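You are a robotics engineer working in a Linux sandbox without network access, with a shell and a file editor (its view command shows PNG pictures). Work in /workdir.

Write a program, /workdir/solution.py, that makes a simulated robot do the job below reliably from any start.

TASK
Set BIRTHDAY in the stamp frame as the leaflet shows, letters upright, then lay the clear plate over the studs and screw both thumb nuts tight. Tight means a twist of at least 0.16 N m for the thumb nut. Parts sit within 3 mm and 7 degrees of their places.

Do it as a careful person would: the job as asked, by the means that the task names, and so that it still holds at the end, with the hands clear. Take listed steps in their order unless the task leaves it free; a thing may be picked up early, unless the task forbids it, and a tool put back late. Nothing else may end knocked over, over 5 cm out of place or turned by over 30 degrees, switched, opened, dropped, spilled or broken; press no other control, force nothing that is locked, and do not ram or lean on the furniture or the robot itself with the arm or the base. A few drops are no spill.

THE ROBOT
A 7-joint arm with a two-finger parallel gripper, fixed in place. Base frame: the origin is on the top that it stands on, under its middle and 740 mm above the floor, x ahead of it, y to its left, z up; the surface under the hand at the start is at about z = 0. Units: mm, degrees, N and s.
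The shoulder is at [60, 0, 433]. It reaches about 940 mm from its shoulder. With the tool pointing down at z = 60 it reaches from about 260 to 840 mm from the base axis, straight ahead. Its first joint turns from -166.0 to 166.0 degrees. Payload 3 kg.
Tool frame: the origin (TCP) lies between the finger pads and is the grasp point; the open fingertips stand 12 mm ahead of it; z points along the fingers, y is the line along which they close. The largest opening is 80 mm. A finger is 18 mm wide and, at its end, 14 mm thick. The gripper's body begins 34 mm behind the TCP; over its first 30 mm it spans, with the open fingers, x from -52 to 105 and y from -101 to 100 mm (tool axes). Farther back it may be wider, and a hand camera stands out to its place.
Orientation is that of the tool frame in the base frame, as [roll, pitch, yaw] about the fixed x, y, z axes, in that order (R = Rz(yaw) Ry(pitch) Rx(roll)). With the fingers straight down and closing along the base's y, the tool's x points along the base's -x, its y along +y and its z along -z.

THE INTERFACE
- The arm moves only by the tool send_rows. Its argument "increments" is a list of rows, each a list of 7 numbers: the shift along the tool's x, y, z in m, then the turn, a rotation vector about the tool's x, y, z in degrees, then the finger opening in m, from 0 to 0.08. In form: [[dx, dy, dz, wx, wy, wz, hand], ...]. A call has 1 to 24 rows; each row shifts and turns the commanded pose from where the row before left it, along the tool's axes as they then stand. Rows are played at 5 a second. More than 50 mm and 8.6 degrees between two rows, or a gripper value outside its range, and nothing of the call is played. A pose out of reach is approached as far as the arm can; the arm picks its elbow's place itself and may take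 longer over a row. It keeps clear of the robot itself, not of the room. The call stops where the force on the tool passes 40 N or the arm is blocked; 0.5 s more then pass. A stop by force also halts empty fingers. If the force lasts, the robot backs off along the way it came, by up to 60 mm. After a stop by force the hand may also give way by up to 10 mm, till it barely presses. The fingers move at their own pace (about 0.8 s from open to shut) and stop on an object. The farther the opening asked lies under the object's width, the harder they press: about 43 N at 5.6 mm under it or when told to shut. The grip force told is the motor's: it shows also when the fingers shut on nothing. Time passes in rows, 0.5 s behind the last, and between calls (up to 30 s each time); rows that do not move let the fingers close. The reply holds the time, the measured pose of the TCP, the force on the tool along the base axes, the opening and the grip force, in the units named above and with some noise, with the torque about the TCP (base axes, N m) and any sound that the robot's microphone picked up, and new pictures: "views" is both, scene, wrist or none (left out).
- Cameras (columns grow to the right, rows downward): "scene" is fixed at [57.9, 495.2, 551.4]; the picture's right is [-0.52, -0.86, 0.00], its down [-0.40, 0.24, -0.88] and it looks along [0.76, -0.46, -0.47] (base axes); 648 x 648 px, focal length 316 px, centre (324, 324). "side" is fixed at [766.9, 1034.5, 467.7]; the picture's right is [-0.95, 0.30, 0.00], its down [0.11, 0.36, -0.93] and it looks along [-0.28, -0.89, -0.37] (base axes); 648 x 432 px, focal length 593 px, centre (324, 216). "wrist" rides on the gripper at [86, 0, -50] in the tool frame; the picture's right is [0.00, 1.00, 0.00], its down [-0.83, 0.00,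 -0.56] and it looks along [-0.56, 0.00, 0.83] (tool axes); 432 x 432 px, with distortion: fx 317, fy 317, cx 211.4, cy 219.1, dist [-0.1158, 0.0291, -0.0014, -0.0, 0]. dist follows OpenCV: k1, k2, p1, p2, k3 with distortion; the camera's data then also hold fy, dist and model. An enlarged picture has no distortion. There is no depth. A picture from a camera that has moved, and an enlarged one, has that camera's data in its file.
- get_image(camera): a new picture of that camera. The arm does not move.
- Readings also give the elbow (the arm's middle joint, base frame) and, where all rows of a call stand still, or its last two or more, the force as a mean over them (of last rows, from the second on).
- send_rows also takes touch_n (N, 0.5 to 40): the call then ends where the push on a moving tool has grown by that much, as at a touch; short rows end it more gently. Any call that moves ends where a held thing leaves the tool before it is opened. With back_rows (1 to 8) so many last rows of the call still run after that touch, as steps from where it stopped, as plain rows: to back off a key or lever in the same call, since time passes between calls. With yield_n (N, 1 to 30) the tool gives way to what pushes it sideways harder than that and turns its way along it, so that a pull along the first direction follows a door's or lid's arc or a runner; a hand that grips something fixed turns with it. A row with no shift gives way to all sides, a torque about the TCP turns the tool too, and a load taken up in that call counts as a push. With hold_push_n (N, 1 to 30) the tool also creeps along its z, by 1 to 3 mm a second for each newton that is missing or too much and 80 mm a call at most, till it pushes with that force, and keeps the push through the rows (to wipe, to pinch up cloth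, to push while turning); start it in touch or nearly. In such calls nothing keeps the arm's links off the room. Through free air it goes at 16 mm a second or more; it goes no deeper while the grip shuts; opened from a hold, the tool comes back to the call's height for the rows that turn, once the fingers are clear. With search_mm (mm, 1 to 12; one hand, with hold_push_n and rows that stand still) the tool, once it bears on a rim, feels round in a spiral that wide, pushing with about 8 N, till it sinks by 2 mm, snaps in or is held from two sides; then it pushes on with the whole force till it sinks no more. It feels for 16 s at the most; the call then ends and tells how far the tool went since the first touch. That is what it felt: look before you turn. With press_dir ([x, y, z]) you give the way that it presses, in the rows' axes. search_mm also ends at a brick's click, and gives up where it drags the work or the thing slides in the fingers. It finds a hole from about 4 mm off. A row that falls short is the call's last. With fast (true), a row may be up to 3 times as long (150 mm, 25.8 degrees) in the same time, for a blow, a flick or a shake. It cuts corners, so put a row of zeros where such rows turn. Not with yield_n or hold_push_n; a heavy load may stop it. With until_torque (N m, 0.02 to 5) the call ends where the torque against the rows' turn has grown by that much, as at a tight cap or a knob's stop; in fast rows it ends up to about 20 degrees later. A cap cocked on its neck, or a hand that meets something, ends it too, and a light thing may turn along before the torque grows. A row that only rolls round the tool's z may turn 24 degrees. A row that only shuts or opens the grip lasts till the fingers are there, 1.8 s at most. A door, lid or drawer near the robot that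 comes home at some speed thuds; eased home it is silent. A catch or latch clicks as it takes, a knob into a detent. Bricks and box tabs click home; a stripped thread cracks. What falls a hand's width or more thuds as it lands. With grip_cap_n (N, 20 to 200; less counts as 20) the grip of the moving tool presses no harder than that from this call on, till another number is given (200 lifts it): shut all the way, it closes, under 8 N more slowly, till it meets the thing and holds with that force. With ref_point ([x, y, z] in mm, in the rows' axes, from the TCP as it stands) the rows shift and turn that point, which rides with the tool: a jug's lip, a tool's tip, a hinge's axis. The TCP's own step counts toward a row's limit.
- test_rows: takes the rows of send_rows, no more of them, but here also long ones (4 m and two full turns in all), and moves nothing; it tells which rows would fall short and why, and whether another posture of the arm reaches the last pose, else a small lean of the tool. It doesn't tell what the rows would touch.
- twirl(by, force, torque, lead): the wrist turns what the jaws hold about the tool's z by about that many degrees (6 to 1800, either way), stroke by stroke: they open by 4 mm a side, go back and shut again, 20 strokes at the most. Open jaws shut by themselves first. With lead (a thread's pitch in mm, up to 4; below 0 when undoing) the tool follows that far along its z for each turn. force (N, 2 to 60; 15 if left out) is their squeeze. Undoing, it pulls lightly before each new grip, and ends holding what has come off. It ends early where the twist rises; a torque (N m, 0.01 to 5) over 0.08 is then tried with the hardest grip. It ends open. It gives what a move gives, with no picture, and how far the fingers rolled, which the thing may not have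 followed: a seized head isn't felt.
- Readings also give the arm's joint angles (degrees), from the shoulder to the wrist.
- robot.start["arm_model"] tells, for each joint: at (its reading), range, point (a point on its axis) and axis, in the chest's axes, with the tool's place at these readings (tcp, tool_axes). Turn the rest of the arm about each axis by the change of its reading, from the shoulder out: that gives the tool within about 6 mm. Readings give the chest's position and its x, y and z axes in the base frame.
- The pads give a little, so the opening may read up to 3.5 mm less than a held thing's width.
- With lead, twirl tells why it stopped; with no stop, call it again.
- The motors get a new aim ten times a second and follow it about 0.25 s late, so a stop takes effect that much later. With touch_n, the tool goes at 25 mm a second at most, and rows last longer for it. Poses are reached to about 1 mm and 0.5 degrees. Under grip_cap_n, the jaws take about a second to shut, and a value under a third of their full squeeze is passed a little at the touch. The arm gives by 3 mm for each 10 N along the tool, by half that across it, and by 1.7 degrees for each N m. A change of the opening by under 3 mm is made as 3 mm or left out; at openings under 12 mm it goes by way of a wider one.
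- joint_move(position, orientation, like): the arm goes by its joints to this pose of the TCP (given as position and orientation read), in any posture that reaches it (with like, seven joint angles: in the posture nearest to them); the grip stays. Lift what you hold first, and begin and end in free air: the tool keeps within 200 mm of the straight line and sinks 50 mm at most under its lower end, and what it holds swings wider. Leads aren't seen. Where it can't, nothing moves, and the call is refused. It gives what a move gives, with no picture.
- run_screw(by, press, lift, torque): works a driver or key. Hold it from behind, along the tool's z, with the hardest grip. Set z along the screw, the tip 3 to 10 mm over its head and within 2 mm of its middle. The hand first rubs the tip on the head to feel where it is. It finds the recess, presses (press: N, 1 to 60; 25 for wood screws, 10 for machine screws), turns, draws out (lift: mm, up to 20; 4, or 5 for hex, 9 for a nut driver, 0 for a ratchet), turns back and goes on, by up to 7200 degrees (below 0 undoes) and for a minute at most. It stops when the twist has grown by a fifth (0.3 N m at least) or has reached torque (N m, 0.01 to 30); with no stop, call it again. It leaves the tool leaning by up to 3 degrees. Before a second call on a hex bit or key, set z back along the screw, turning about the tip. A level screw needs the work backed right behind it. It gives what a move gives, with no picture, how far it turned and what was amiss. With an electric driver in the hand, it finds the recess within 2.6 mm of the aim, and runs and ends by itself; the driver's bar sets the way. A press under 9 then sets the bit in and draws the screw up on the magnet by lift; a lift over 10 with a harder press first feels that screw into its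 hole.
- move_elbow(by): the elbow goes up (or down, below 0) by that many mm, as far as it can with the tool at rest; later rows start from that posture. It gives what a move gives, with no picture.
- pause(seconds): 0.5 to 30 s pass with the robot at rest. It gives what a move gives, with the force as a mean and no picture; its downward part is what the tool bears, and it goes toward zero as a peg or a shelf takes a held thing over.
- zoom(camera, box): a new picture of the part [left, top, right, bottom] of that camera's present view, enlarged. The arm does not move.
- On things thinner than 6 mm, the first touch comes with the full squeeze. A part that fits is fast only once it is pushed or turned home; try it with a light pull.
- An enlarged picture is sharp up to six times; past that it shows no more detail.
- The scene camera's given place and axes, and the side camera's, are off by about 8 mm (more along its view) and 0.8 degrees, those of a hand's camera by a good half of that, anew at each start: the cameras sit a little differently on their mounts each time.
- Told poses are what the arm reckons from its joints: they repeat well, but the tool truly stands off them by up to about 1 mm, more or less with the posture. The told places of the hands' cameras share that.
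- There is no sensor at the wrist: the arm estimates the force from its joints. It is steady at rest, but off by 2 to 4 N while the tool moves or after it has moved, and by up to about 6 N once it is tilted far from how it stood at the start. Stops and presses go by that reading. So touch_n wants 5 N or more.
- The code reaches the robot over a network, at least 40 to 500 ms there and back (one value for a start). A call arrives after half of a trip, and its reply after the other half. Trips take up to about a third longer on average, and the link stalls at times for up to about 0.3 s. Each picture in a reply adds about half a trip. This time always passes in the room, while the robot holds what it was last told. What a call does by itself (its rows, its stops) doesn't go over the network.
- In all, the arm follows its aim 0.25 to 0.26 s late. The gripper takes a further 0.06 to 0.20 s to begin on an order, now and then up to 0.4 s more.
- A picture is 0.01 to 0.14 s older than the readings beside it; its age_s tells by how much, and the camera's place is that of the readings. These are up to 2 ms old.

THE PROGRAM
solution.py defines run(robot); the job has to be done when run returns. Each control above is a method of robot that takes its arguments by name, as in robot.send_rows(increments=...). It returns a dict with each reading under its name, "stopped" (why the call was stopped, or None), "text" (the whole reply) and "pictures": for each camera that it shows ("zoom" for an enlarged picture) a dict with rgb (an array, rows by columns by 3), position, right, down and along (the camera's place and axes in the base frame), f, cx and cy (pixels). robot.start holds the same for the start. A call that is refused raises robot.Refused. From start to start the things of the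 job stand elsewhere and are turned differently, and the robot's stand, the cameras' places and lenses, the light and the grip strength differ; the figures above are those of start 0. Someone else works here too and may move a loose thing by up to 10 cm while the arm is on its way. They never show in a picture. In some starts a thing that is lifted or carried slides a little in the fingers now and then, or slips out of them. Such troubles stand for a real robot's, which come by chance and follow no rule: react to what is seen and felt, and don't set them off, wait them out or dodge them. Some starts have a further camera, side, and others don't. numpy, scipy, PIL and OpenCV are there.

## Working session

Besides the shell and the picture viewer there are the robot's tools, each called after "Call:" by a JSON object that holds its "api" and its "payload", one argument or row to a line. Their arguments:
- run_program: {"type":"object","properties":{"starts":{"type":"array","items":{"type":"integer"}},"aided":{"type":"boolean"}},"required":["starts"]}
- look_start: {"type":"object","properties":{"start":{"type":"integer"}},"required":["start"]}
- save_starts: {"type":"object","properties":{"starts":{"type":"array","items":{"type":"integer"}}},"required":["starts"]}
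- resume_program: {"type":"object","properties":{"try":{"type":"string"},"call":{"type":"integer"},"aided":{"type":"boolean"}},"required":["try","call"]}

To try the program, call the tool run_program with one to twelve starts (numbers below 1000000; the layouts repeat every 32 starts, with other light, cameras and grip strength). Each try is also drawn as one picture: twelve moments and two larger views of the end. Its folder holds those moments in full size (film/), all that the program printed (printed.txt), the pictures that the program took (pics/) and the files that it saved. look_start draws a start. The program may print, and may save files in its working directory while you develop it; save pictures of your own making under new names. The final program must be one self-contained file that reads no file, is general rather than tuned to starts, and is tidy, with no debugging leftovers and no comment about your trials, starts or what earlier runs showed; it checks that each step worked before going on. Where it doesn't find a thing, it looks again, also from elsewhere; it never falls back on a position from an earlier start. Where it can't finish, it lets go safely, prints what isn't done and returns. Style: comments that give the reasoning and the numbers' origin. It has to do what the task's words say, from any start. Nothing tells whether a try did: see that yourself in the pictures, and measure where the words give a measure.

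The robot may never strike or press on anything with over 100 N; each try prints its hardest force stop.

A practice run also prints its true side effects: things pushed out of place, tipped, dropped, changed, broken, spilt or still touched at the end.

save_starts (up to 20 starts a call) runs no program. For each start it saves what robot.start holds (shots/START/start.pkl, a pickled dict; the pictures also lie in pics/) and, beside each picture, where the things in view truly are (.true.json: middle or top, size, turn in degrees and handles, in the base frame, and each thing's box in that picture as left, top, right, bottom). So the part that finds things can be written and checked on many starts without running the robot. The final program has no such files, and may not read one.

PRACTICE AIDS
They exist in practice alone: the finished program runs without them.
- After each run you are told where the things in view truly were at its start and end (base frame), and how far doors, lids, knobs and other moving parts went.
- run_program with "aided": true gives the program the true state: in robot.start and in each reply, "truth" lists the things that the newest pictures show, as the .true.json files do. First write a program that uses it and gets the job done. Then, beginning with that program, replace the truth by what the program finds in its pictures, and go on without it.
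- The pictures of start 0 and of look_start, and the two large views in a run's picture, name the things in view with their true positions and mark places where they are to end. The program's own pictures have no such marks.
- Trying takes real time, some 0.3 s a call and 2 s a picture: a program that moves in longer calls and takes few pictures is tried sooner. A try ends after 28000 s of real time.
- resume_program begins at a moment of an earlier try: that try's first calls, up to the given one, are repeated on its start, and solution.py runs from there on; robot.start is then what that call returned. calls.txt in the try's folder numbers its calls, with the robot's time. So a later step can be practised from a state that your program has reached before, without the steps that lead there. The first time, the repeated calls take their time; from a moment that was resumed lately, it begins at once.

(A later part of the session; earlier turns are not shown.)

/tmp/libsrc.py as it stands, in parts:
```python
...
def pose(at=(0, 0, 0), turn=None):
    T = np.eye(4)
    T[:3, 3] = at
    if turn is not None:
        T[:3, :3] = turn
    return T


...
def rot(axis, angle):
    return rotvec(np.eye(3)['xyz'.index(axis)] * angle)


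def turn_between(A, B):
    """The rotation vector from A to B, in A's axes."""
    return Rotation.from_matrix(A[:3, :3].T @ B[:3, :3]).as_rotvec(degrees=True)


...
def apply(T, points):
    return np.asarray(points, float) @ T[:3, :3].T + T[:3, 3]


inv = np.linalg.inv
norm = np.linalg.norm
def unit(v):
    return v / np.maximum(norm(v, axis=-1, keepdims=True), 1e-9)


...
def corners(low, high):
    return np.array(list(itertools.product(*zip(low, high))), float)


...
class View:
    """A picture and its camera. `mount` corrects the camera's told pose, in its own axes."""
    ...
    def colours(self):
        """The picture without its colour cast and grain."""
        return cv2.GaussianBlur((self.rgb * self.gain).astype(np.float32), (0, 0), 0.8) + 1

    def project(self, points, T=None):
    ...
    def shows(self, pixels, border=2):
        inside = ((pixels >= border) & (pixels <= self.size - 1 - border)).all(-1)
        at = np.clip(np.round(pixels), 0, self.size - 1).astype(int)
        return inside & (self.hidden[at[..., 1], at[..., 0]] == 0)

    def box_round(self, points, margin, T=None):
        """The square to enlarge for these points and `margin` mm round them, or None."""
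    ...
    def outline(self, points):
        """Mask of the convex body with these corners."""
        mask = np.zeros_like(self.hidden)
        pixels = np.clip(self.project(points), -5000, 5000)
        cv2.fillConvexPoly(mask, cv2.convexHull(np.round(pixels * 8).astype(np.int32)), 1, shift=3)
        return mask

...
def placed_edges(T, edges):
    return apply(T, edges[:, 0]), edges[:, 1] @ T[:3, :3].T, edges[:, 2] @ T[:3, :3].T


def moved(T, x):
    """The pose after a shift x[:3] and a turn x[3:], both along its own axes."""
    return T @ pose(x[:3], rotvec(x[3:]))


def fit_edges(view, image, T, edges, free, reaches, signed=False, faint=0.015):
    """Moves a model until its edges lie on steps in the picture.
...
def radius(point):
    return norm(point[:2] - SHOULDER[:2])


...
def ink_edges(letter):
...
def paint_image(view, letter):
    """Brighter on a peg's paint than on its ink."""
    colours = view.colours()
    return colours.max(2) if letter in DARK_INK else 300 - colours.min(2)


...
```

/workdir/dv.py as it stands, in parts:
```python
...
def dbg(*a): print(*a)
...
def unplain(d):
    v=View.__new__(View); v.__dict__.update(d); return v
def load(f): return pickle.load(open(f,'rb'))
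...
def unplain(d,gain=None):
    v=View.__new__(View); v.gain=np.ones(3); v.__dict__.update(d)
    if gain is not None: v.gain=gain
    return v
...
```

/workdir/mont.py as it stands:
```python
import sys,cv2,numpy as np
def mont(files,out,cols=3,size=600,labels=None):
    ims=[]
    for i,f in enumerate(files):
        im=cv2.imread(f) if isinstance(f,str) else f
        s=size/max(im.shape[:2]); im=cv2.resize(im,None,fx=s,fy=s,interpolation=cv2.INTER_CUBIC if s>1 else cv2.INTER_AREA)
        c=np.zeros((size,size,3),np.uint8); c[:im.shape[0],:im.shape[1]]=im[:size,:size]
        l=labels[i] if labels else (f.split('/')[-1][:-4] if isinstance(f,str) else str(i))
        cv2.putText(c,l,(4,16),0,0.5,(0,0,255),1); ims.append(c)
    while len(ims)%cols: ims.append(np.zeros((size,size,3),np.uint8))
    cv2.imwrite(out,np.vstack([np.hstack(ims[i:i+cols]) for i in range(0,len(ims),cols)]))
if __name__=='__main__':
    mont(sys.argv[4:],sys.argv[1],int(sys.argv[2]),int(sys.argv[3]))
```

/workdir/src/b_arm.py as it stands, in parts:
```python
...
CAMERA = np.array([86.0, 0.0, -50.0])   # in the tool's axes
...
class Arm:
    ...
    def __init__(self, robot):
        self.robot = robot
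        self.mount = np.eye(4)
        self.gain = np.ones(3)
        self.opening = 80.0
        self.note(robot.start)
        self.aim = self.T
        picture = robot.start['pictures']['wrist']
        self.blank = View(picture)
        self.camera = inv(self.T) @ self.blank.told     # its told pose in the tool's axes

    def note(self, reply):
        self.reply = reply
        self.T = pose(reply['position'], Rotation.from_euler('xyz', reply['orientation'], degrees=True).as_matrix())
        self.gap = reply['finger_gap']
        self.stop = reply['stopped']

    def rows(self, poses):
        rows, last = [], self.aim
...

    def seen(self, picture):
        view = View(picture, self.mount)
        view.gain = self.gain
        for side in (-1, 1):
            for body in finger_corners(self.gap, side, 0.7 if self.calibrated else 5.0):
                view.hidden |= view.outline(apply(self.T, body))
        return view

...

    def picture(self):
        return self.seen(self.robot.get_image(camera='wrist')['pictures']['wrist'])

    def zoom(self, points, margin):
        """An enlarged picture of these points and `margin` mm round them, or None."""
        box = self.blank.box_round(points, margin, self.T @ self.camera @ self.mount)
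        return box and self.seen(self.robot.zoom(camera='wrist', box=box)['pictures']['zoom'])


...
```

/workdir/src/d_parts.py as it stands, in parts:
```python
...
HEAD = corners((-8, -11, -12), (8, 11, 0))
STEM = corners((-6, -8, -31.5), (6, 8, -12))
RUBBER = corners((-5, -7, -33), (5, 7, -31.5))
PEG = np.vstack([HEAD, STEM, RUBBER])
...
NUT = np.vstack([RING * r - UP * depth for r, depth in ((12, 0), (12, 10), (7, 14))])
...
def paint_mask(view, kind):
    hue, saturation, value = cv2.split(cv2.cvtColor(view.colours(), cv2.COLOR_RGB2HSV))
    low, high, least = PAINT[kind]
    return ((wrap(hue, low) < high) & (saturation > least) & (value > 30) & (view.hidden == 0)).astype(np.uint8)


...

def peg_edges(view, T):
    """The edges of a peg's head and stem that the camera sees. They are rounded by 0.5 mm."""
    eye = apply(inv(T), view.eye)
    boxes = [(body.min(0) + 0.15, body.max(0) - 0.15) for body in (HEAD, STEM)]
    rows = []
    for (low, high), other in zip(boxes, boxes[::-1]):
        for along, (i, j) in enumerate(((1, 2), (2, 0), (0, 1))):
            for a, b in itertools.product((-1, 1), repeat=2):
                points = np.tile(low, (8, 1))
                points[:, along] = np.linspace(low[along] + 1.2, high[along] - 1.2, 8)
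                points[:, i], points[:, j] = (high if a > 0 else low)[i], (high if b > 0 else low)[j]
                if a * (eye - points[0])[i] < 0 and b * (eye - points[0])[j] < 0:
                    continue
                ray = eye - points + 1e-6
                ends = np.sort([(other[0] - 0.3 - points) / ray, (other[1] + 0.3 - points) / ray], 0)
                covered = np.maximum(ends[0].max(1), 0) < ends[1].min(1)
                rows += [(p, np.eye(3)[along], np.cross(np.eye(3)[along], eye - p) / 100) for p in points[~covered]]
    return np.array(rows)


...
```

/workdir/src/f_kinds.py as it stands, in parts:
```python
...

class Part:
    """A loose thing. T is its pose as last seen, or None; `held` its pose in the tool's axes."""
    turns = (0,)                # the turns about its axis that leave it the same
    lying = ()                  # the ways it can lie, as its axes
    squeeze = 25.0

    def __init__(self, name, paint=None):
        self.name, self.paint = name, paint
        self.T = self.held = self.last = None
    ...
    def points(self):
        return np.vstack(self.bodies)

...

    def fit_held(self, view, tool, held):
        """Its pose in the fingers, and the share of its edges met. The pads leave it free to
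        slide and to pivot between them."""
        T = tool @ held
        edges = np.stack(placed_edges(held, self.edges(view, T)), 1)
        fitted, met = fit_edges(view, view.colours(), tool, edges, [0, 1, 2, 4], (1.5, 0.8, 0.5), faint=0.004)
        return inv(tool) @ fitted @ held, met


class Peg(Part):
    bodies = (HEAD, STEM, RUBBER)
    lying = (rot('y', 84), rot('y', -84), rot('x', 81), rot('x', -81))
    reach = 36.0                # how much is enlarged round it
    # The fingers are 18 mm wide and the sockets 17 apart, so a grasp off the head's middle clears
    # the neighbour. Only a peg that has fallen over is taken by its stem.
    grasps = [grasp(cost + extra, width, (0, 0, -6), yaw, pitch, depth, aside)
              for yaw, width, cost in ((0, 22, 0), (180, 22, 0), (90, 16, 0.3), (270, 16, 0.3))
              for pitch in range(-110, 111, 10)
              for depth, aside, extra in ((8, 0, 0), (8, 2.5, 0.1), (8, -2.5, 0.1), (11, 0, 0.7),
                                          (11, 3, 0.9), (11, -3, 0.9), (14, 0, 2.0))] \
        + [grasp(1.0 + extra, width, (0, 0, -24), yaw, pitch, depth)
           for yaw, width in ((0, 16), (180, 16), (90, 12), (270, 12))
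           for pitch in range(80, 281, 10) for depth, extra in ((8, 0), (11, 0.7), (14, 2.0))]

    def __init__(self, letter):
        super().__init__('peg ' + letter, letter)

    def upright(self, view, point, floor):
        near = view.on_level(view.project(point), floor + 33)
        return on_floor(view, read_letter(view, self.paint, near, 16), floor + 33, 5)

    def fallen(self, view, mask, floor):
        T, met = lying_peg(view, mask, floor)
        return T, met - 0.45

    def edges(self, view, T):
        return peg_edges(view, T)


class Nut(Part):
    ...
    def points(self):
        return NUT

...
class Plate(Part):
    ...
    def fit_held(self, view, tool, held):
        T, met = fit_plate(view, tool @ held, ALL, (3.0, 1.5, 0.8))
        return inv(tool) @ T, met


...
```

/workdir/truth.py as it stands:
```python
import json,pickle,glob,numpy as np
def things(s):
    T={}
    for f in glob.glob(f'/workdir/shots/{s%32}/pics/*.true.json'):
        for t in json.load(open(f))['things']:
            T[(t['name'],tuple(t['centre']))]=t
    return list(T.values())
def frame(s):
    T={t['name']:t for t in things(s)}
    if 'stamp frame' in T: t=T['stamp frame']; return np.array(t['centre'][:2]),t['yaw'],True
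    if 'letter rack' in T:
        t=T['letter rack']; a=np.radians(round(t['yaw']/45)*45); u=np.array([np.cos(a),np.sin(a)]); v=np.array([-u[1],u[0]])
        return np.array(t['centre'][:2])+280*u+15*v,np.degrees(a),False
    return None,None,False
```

```bash
cd /workdir && python3 - <<'E'
p='src/d_parts.py'; s=open(p).read()
s=s.replace("STEM = corners((-6, -8, -31.5), (6, 8, -12))\nRUBBER = corners((-5, -7, -33), (5, 7, -31.5))","STEM = corners((-6, -8, -30), (6, 8, -12))\nRUBBER = corners((-4.5, -6.5, -33), (4.5, 6.5, -30))")
s=s.replace('''def peg_edges(view, T):
    """The edges of a peg's head and stem that the camera sees. They are rounded by 0.5 mm."""
    eye = apply(inv(T), view.eye)
    boxes = [(body.min(0) + 0.15, body.max(0) - 0.15) for body in (HEAD, STEM)]''','''def peg_edges(view, T, creases=True):
    """The edges of a peg's head and stem that the camera sees. They are rounded, so that those
    between two seen faces, the creases, are less exact than its outline."""
    eye = apply(inv(T), view.eye)
    boxes = [(body.min(0) + 0.05, body.max(0) - 0.05) for body in (HEAD, STEM)]''')
s=s.replace('''                if a * (eye - points[0])[i] < 0 and b * (eye - points[0])[j] < 0:
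                    continue
''','''                faces = int(a * (eye - points[0])[i] > 0) + int(b * (eye - points[0])[j] > 0)
                if faces == 0 or faces == 2 and not creases:
                    continue
''')
open(p,'w').write(s)

p='src/b_arm.py'; s=open(p).read()
s=s.replace('''        self.stop = reply['stopped']
''','''        self.stop = reply['stopped']
        self.settled = False
''')
s=s.replace('''    def seen(self, picture):
        view = View(picture, self.mount)
        view.gain = self.gain
''','''    def settle(self):
        if not self.settled:
            self.note(self.robot.pause(seconds=0.5))
            self.settled = True

    def seen(self, picture):
        """A picture's told place and the tool's differ by about 1 mm. The hand is steered by the
        tool's, so the camera's is reckoned from that."""
        view = View(picture)
        dbg('      cam-tool', view.told[:3, 3] - (self.T @ self.camera)[:3, 3], turn_between(self.T @ self.camera, view.told))
        view.told[:3, 3] = self.T[:3, 3] + view.told[:3, :3] @ self.camera[:3, :3].T @ self.camera[:3, 3]
        view.T = view.told @ self.mount
        view.gain = self.gain
''')
s=s.replace('''    def picture(self):
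''','''    def picture(self):
        self.settle()
''').replace('''        box = self.blank.box_round(points''','''        self.settle()
        box = self.blank.box_round(points''')
s=s.replace('''        picture = robot.start['pictures']['wrist']
        self.blank = View(picture)
        self.camera = inv(self.T) @ self.blank.told     # its told pose in the tool's axes
''','''        self.blank = View(robot.start['pictures']['wrist'])
        self.camera = pose(CAMERA, (inv(self.T) @ self.blank.told)[:3, :3])     # as told, in the tool's axes
''')
open(p,'w').write(s)

p='src/f_kinds.py'; s=open(p).read()
s=s.replace('''        T = tool @ held
        edges = np.stack(placed_edges(held, self.edges(view, T)), 1)
        fitted, met = fit_edges(view, view.colours(), tool, edges, [0, 1, 2, 4], (1.5, 0.8, 0.5), faint=0.004)
        return inv(tool) @ fitted @ held, met
''','''        image, fits = view.colours(), []
        middle = apply(tool @ held, self.bodies[0].mean(0))
        ray = unit(middle - view.eye)
        across = unit(np.cross(tool[:3, 1], ray))
        # In these axes z is the ray, along which the picture tells least.
        axes = pose(middle, np.column_stack([across, np.cross(ray, across), ray]))
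        for slide, pivot in itertools.product((0, -3.5, 3.5, -7, 7), (0, -14, 14)):
            T = moved(axes, np.array([slide, 0, 0, 0, pivot, 0])) @ inv(axes) @ tool @ held
            for free, reaches in (([0, 1], (2.5,)), ([0, 1, 4], (2.0, 1.0)), ([0, 1, 2, 4], (0.8, 0.5))):
                edges = np.stack(placed_edges(inv(axes) @ T, self.edges(view, T)), 1)
                fitted, met = fit_edges(view, image, axes, edges, free, reaches, faint=0.004)
                T = fitted @ inv(axes) @ T
            fits.append((met * self.painted(view, T), T))
            if fits[-1][0] > 0.9:
                break
        met, T = max(fits, key=lambda fit: fit[0])
        return inv(tool) @ T, met

    def painted(self, view, T):
        """1 where its paint is seen on it in that pose, and less where it isn't."""
        body = view.outline(apply(T, self.bodies[0] if self.paint != 'nut' else NUT)) & ~view.hidden
        return min(1.0, 0.5 + (paint_mask(view, self.paint) & body).sum() / max(body.sum(), 1))
''')
s=s.replace("return peg_edges(view, T)","return peg_edges(view, T, creases=False)")
open(p,'w').write(s)
E
cat > /tmp/t6.py <<'E'
from dv import *
import time
fs=sorted(glob.glob('runs/015_start*/held*.pkl'),key=lambda f:(f.split('held')[0],int(f.split('held')[1][:-4])))
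rng=np.random.default_rng(0); A=[];B=[]
t=time.time()
for f in fs:
    name,w,tool,h0,h1,gap=load(f); v=unplain(w); p=Peg(name[-1])
    h,met=p.fit_held(v,tool,h0); c=(0,0,-6)
    d=apply(h,c)-apply(h0,c); a=turn_between(np.eye(4),h@inv(h0))[1]
    x=rng.uniform(-1,1,3)*(4,4,14); hs=pose((x[0],0,x[1]+6))@pose(turn=rot('y',x[2]))@pose((0,0,-6))@h0
    h2,m2=p.fit_held(v,tool,hs); d2=apply(h2,c)-apply(h0,c); a2=turn_between(np.eye(4),h2@inv(h0))[1]
    A.append([*d,a]); B.append([*d2,a2])
    if abs(d[0])>1.5 or abs(a)>3 or norm(d2-d)>1.5 or met<0.8: print(f[14:16],name[-1],d,'%.1f %.2f'%(a,met),'| slid',x,d2,'%.1f %.2f'%(a2,m2))
print(np.median(A,0),np.std(A,0),np.median(B,0),np.std(B,0),(time.time()-t)/len(fs)/2)
E
python3 /tmp/t6.py | sed 's/  */ /g'
```

```text
0/ B [ 1.32 -0.19 2.27] 0.3 0.91 | slid [ 1.1 -1.84 -12.85] [-1.78 -0.1 -4.35] -4.4 0.90
0/ T [-0.35 0.29 -0.13] -0.1 1.00 | slid [ 3.48 2.53 -13.92] [ 6.97 -0.17 -4.3 ] -34.5 0.92
0/ H [ 0.98 -0.66 -0.37] -2.3 1.00 | slid [ 2.86 -3.73 6.43] [-9.4 -0.51 8.33] 70.0 0.94
0/ H [ 0.68 0.12 -0.83] -0.4 0.97 | slid [-2.59 2.91 1.16] [-4.06 0.15 -0.08] 16.1 0.90
0/ A [4.89 0.26 4.6 ] 6.9 0.87 | slid [-3.01 1.36 4.12] [ 1.63 -0.34 1.5 ] -11.4 0.87
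0/ Y [-3.24 -0.06 0.75] 10.6 0.85 | slid [ 0.92 -0.93 13.92] [ 0.85 -0.09 -0.26] -0.9 0.85
19 H [ 1.8 0.3 -0.68] -0.3 0.95 | slid [-1.14 0.57 -4.99] [ 1.74 0.36 -0.64] -0.2 0.95
20 I [ 1.7 -0.82 -0.33] -0.1 0.98 | slid [-3.33 2.66 8.04] [-3.62 -0.79 2.31] 12.8 0.92
20 R [ 1.6 -0.76 0.7 ] -0.2 1.00 | slid [ -2.09 3.01 -12.36] [ 1.83 -0.77 1.38] -29.3 1.00
20 T [ 1.81 0.86 -0.19] -0.4 0.97 | slid [-1.31 -2.8 -1.39] [-0.9 0.8 -1.53] 4.6 0.92
20 D [-0.55 0.8 0.37] 0.3 0.97 | slid [ -0.76 -2.41 -11.46] [ 1.79 0.7 -0.97] -10.6 0.94
20 A [1.58 0.32 0.09] -0.5 0.97 | slid [ 0.64 -1.61 4.82] [1.57 0.34 0.09] -0.5 0.97
20 Y [-0.85 0.1 0.28] -6.5 0.92 | slid [-2.4 3.54 -3.78] [-2.39 -0.04 2. ] 3.5 0.87
22 I [ 1.62 0.07 -0.77] 0.7 0.93 | slid [-0.48 3.64 -0. ] [-0.54 0.14 1.22] 2.1 0.93
22 D [ 0.46 -0.6 -0.63] 1.2 0.92 | slid [-0.68 1.88 5.91] [-0.85 -0.75 0.28] -0.5 0.97
22 A [-0.05 -0.38 -0.86] 1.9 0.89 | slid [ 3.46 -3.08 6.41] [ 0.79 -0.59 -6.78] -12.0 0.91
22 Y [-1.49 -0.79 -0.2 ] 9.6 0.72 | slid [ 3.42 3.74 -13.59] [ 0.2 -0.69 0.04] -3.6 0.76
3/ B [ 0.89 -1.11 -0.47] -0.5 1.00 | slid [-2.81 3.78 10.92] [-4.31 -1.15 -2.64] 10.5 0.90
5/ B [0.29 0.41 0.14] -0.4 0.97 | slid [ 2.42 3.39 -6.55] [0.39 0.43 2.12] -5.3 0.95
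[ 0.63 0.26 -0.25 -0.31] [1.21 0.65 0.94 2.71] [ 0.35 0.15 -0.25 -0.42] [ 2.31 0.66 2.14 13.84] 0.10586592413130261
```

```bash
cd /workdir && python3 - <<'E'
p='src/f_kinds.py'; s=open(p).read()
a=s.index("    def fit_held(self, view, tool, held):"); b=s.index("class Peg(Part):")
s=s[:a]+'''    def fit_held(self, view, tool, held):
        """Its pose in the fingers, and the share of its edges met. The pads leave it free to
        slide and to pivot between them."""
        T = tool @ held
        middle = apply(T, self.bodies[0].mean(0))
        ray = unit(middle - view.eye)
        across = unit(np.cross(tool[:3, 1], ray))
        # In these axes z is the ray, along which the picture tells least.
        axes = pose(middle, np.column_stack([across, np.cross(ray, across), ray]))
        own = inv(axes) @ T
        slide = best_slide(view, axes, [(image, np.stack(placed_edges(own, edges), 1), signed)
                                        for image, edges, signed in self.marks(view, T)])
        axes = moved(axes, slide)
        edges = np.stack(placed_edges(own, self.edges(view, axes @ own)), 1)
        axes, _ = fit_edges(view, view.colours(), axes, edges, [0, 1], (0.8,), faint=0.004)
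        axes, met = fit_edges(view, view.colours(), axes, edges, [0, 1, 2, 4], (0.5, 0.4), faint=0.004)
        return inv(tool) @ axes @ own, met

    def marks(self, view, T):
        """What it is known by: pictures, each with edges and whether their sign counts."""
        return [(view.colours(), self.edges(view, T), False)]


'''+s[b:]
s=s.replace('''        return peg_edges(view, T, creases=False)
''','''        return peg_edges(view, T, creases=False)

    def marks(self, view, T):
        ink = [(paint_image(view, self.paint), ink_edges(self.paint)[::3], True)]
        return [(view.colours(), peg_edges(view, T), False)] + (ink if apply(inv(T), view.eye)[2] > 20 else [])
''')
s=s.replace('''class Part:''','''def best_slide(view, axes, marks):
    """Tries all slides of up to 8 mm and pivots of up to 24 degrees in the plane y = 0 of `axes`,
    and returns the one, as for moved(), that puts the marks' edges on steps in their pictures."""
    slides = np.array(list(itertools.product(np.arange(-8, 8.1, 0.25), np.arange(-6, 6.1, 1.5), range(-24, 25, 2))))
    x, z, c, s = slides[:, :1], slides[:, 1:2], np.cos(np.radians(slides[:, 2:])), np.sin(np.radians(slides[:, 2:]))
    scale = view.scale(axes[:3, 3])
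    # Of two like fits, the one nearer to no slide wins.
    score = -0.02 * np.sqrt(norm(slides / (2, 3, 6), axis=1))
    for image, edges, signed in marks:
        points, tangents, outward = placed_edges(axes, edges)
        at = view.project(points)
        shown = view.shows(at)
        normal = unit(view.project(points + 0.1 * tangents) - at)[:, ::-1] * (1, -1)
        normal *= np.sign(((view.project(points + 0.1 * outward) - at) * normal).sum(1))[:, None]
        p = edges[shown, 0]
        slid = np.stack(np.broadcast_arrays(c * p[:, 0] + s * p[:, 2] + x, p[:, 1], c * p[:, 2] - s * p[:, 0] + z), -1)
        pixels = np.clip(np.round(view.project(apply(axes, slid))), 0, view.size - 1).astype(int)
        log = cv2.GaussianBlur(np.log(image + 12), (0, 0), 0.2 * scale).reshape(*image.shape[:2], -1)
        slope = sum(np.gradient(log, axis=1 - k)[pixels[..., 1], pixels[..., 0]] * normal[shown, k, None] for k in (0, 1))
        # A step of 15 % in a colour counts nearly in full, and a stronger one no more.
        score += np.tanh((slope[..., 0] if signed else norm(slope, axis=2)) * scale / 0.25).mean(1)
    x, z, pivot = slides[score.argmax()]
    return np.array([x, 0, z, 0, pivot, 0])


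class Part:''')
open(p,'w').write(s)
E
python3 /tmp/t6.py | sed 's/  */ /g'
```

```text
0/ H [ 0.98 -0.67 -0.37] -2.3 1.00 | slid [ 2.86 -3.73 6.43] [ 6.77 -0.26 -6.47] -9.4 0.77
19 T [ 2.08 0.5 -1.68] 1.3 0.90 | slid [-0.11 3.12 12.15] [ 2.23 0.37 -1.8 ] 1.4 0.87
19 H [ 1.76 0.31 -0.66] -0.3 0.97 | slid [-1.14 0.57 -4.99] [ 1.69 0.37 -0.61] -0.2 1.00
19 D [ 1.64 0.46 -0.57] -0.0 0.93 | slid [ 0.75 -1.3 -3.03] [ 1.43 0.51 -0.42] -0.5 1.00
20 B [ 0.93 0.3 -1.24] 1.6 0.78 | slid [ 3.12 -2.18 3.45] [ 0.93 0.31 -1.24] 1.6 0.78
20 I [ 1.71 -0.81 -0.33] -0.1 1.00 | slid [-3.33 2.66 8.04] [ 1.71 -0.82 -0.33] -0.1 1.00
20 R [ 1.61 -0.76 0.7 ] -0.2 1.00 | slid [ -2.09 3.01 -12.36] [ 1.61 -0.76 0.7 ] -0.2 1.00
20 T [ 2.77 0.71 -0.86] 1.7 0.89 | slid [-1.31 -2.8 -1.39] [ 2.76 0.7 -0.86] 1.7 0.94
20 H [ 2.18 0.17 -1.22] 1.6 0.86 | slid [ 2.37 -2.15 -12.54] [ 2.22 0.47 -1.25] 1.6 0.89
20 D [ 0.3 1.1 -0.33] 7.8 0.88 | slid [ -0.76 -2.41 -11.46] [ 0.62 0.76 -0.62] 0.1 0.91
20 A [ 2.83 0.54 -0.81] 1.6 0.83 | slid [ 0.64 -1.61 4.82] [ 2.82 0.55 -0.8 ] 1.6 0.83
20 Y [ 2.24 0.22 -1.89] 0.8 0.89 | slid [-2.4 3.54 -3.78] [ 2.35 0.26 -1.98] 0.8 0.86
22 H [ 0.53 -0.61 -0.47] 1.1 0.90 | slid [-0.02 0.23 8. ] [-0.87 -0.77 0.5 ] -0.7 1.00
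22 A [ 1.63 -0.25 -2.36] 1.1 0.76 | slid [ 3.46 -3.08 6.41] [ 1.65 -0.28 -2.38] 1.1 0.78
22 Y [ 1.87 -0.62 -1.11] 0.6 0.76 | slid [ 3.42 3.74 -13.59] [ 5.98 -0.24 -4.53] -1.7 0.74
22 Y [-2.99 -0.66 3.11] 1.8 0.87 | slid [ 2.91 3.85 12.8 ] [ 1.82 -0.85 -0.45] 0.7 0.81
3/ I [-1.86 0.35 2.26] 3.3 0.88 | slid [ 2.58 -0.16 -7.49] [-2.36 0.23 2.65] 1.4 0.88
5/ I [-0.5 0.35 -0.4 ] 0.3 0.92 | slid [ 0.31 -0.46 12.07] [ 3.36 -0.19 -3.51] 7.3 0.91
5/ Y [ 4.78 1.02 -3.38] -1.7 0.94 | slid [ 0.5 -1.93 -7.23] [ 4.84 1.01 -3.44] -1.7 0.94
[ 0.85 0.19 -0.46 -0.05] [1.3 0.64 1.14 1.56] [ 0.92 0.18 -0.55 -0.08] [1.72 0.62 1.58 2.09] 0.16548368192854382
```

```bash
cd /workdir && python3 - <<'E'
p='src/f_kinds.py'; s=open(p).read()
s=s.replace('''        return peg_edges(view, T, creases=False)

    def marks(self, view, T):
        ink = [(paint_image(view, self.paint), ink_edges(self.paint)[::3], True)]
        return [(view.colours(), peg_edges(view, T), False)] + (ink if apply(inv(T), view.eye)[2] > 20 else [])
''','''        return np.vstack([peg_edges(view, T, creases=False)] + [edges for _, edges, _ in self.marks(view, T)[1:]])

    def marks(self, view, T):
        ink = [(paint_image(view, self.paint), ink_edges(self.paint)[::2], True)]
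        return [(view.colours(), peg_edges(view, T), False)] + (ink if apply(inv(T), view.eye)[2] > 20 else [])
''')
open(p,'w').write(s)
E
python3 /tmp/t6.py | sed 's/  */ /g'
```

```text
0/ B [ 2.04 -0.06 1.06] 1.3 0.93 | slid [ 1.1 -1.84 -12.85] [ 1.29 -0.19 2.31] 0.3 0.95
0/ H [ 0.98 -0.67 -0.37] -2.3 1.00 | slid [ 2.86 -3.73 6.43] [ 6.77 -0.26 -6.47] -9.4 0.77
19 H [ 2.32 0.07 -1.47] 0.6 0.92 | slid [-1.14 0.57 -4.99] [ 2.38 0.06 -1.51] 0.5 0.89
19 D [ 1.81 0.58 -1.11] 0.4 0.92 | slid [ 0.75 -1.3 -3.03] [ 1.81 0.57 -1.11] 0.4 0.92
20 R [ 2.25 -0.81 -0.15] 0.3 0.94 | slid [ -2.09 3.01 -12.36] [ 2.25 -0.81 -0.15] 0.3 0.94
20 T [ 2.38 0.52 -0.76] 2.6 0.95 | slid [-1.31 -2.8 -1.39] [ 2.35 0.53 -0.73] 2.6 0.93
20 H [ 2.04 0.38 -1.24] 2.0 0.96 | slid [ 2.37 -2.15 -12.54] [ 2.04 0.39 -1.24] 2.0 0.96
20 A [ 2.62 0.34 -0.78] 2.2 0.96 | slid [ 0.64 -1.61 4.82] [ 2.64 0.33 -0.79] 2.2 0.94
22 I [ 1.61 0.07 -0.98] -0.8 0.85 | slid [-0.48 3.64 -0. ] [ 2.35 0.05 -1.46] 0.4 0.98
22 T [ 0.38 -0.97 0.84] 0.8 0.97 | slid [ 3.59 -0.32 7.22] [ 2.51 0.16 -0.4 ] 1.0 0.87
22 Y [ 1.22 -0.91 -0.27] 1.9 0.98 | slid [ 2.91 3.85 12.8 ] [ 2.97 -0.16 -1.41] 0.7 0.76
5/ D [ 1.65 0.63 -0.02] 0.3 0.98 | slid [ -3.47 2.73 -12.13] [ 1.65 0.63 -0.02] 0.3 0.98
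[ 0.52 0.11 -0.68 0.86] [0.92 0.62 0.51 0.85] [ 0.61 0.15 -0.78 0.74] [1.4 0.57 1.08 1.72] 0.2193943120184399
```

```bash
cd /workdir && cat > /tmp/t7.py <<'E'
from dv import *
st=load('shots/0/start.pkl'); am=st['arm_model']
for j in am['joints'] if 'joints' in am else am: print(j)
print({k:v for k,v in am.items() if k!='joints'})
for s in range(32):
    ts=[t for t in truth.things(s) if ('peg' in t['name'] and t['centre'][2]<20) or 'nut' in t['name']]
    near=[(t['name'][:4],int(radius(np.array(t['centre']))),t['centre'][:2],t['yaw']) for t in ts if radius(np.array(t['centre']))<290]
    if near or len(ts)<10: print(s,len(ts),near)
E
python3 /tmp/t7.py
```

```text
at
range
point
axis
slides
tcp
tool_axes
{'at': [-33.45, 9.6, 14.98, 136.89, -4.45, 33.92, -14.96], 'range': [[-164.0, 164.0], [-99.0, 99.0], [-164.0, 164.0], [6.0, 174.0], [-164.0, 164.0], [-33.0, 179.0], [-209.0, 119.0]], 'point': [[60.0, 0.0, 0.0], [60.0, 0.0, 0.0], [104.0, -29.0, 311.6], [181.3, -54.6, 298.3], [452.5, -133.8, 25.6], [452.5, -133.8, 25.6], [537.5, -156.6, -81.5]], 'axis': [[0.0, 0.0, 1.0], [0.5512, 0.8344, 0.0], [0.1391, -0.0919, 0.986], [0.3199, 0.9465, 0.0431], [0.539, -0.1444, -0.8299], [0.2585, 0.966, -0.0002], [-0.0001, -0.0002, -1.0]], 'slides': [False, False, False, False, False, False, False], 'tcp': [537.5, -156.6, -181.5], 'tool_axes': [[-1.0, 0.0004, 0.0001], [0.0004, 1.0, -0.0002], [-0.0001, -0.0002, -1.0]]}
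1 10 [('thum', 246, [298.0, -64.0], 59.0)]
3 10 [('yell', 250, [226.0, 188.0], 159.0)]
4 10 [('gree', 265, [306.0, 101.0], -9.0), ('blue', 273, [133.0, 264.0], -43.0)]
5 10 [('blue', 267, [284.0, 146.0], 13.0)]
11 10 [('teal', 218, [250.0, 108.0], 122.0), ('red ', 192, [252.0, 16.0], -116.0), ('purp', 286, [346.0, -4.0], 40.0), ('oran', 285, [281.0, 180.0], 73.0)]
12 10 [('oran', 195, [107.0, -190.0], 24.0)]
```

```bash
cd /workdir && ls shots/12/pics shots/11/pics | head -20; python3 mont.py pics/a.jpg 3 640 shots/12/pics/000_scene.png shots/12/pics/000_side.png shots/11/pics/000_side.png runs/011_start12/film/*05* runs/011_start12/film/*06* shots/11/pics/000_scene.png 2>&1 | tail -3
```

```text
shots/11/pics:
000_scene.json
000_scene.png
000_scene.true.json
000_side.json
000_side.png
000_side.true.json
000_wrist.json
000_wrist.png
000_wrist.true.json

shots/12/pics:
000_scene.json
000_scene.png
000_scene.true.json
000_side.json
000_side.png
000_side.true.json
000_wrist.json
000_wrist.png
```

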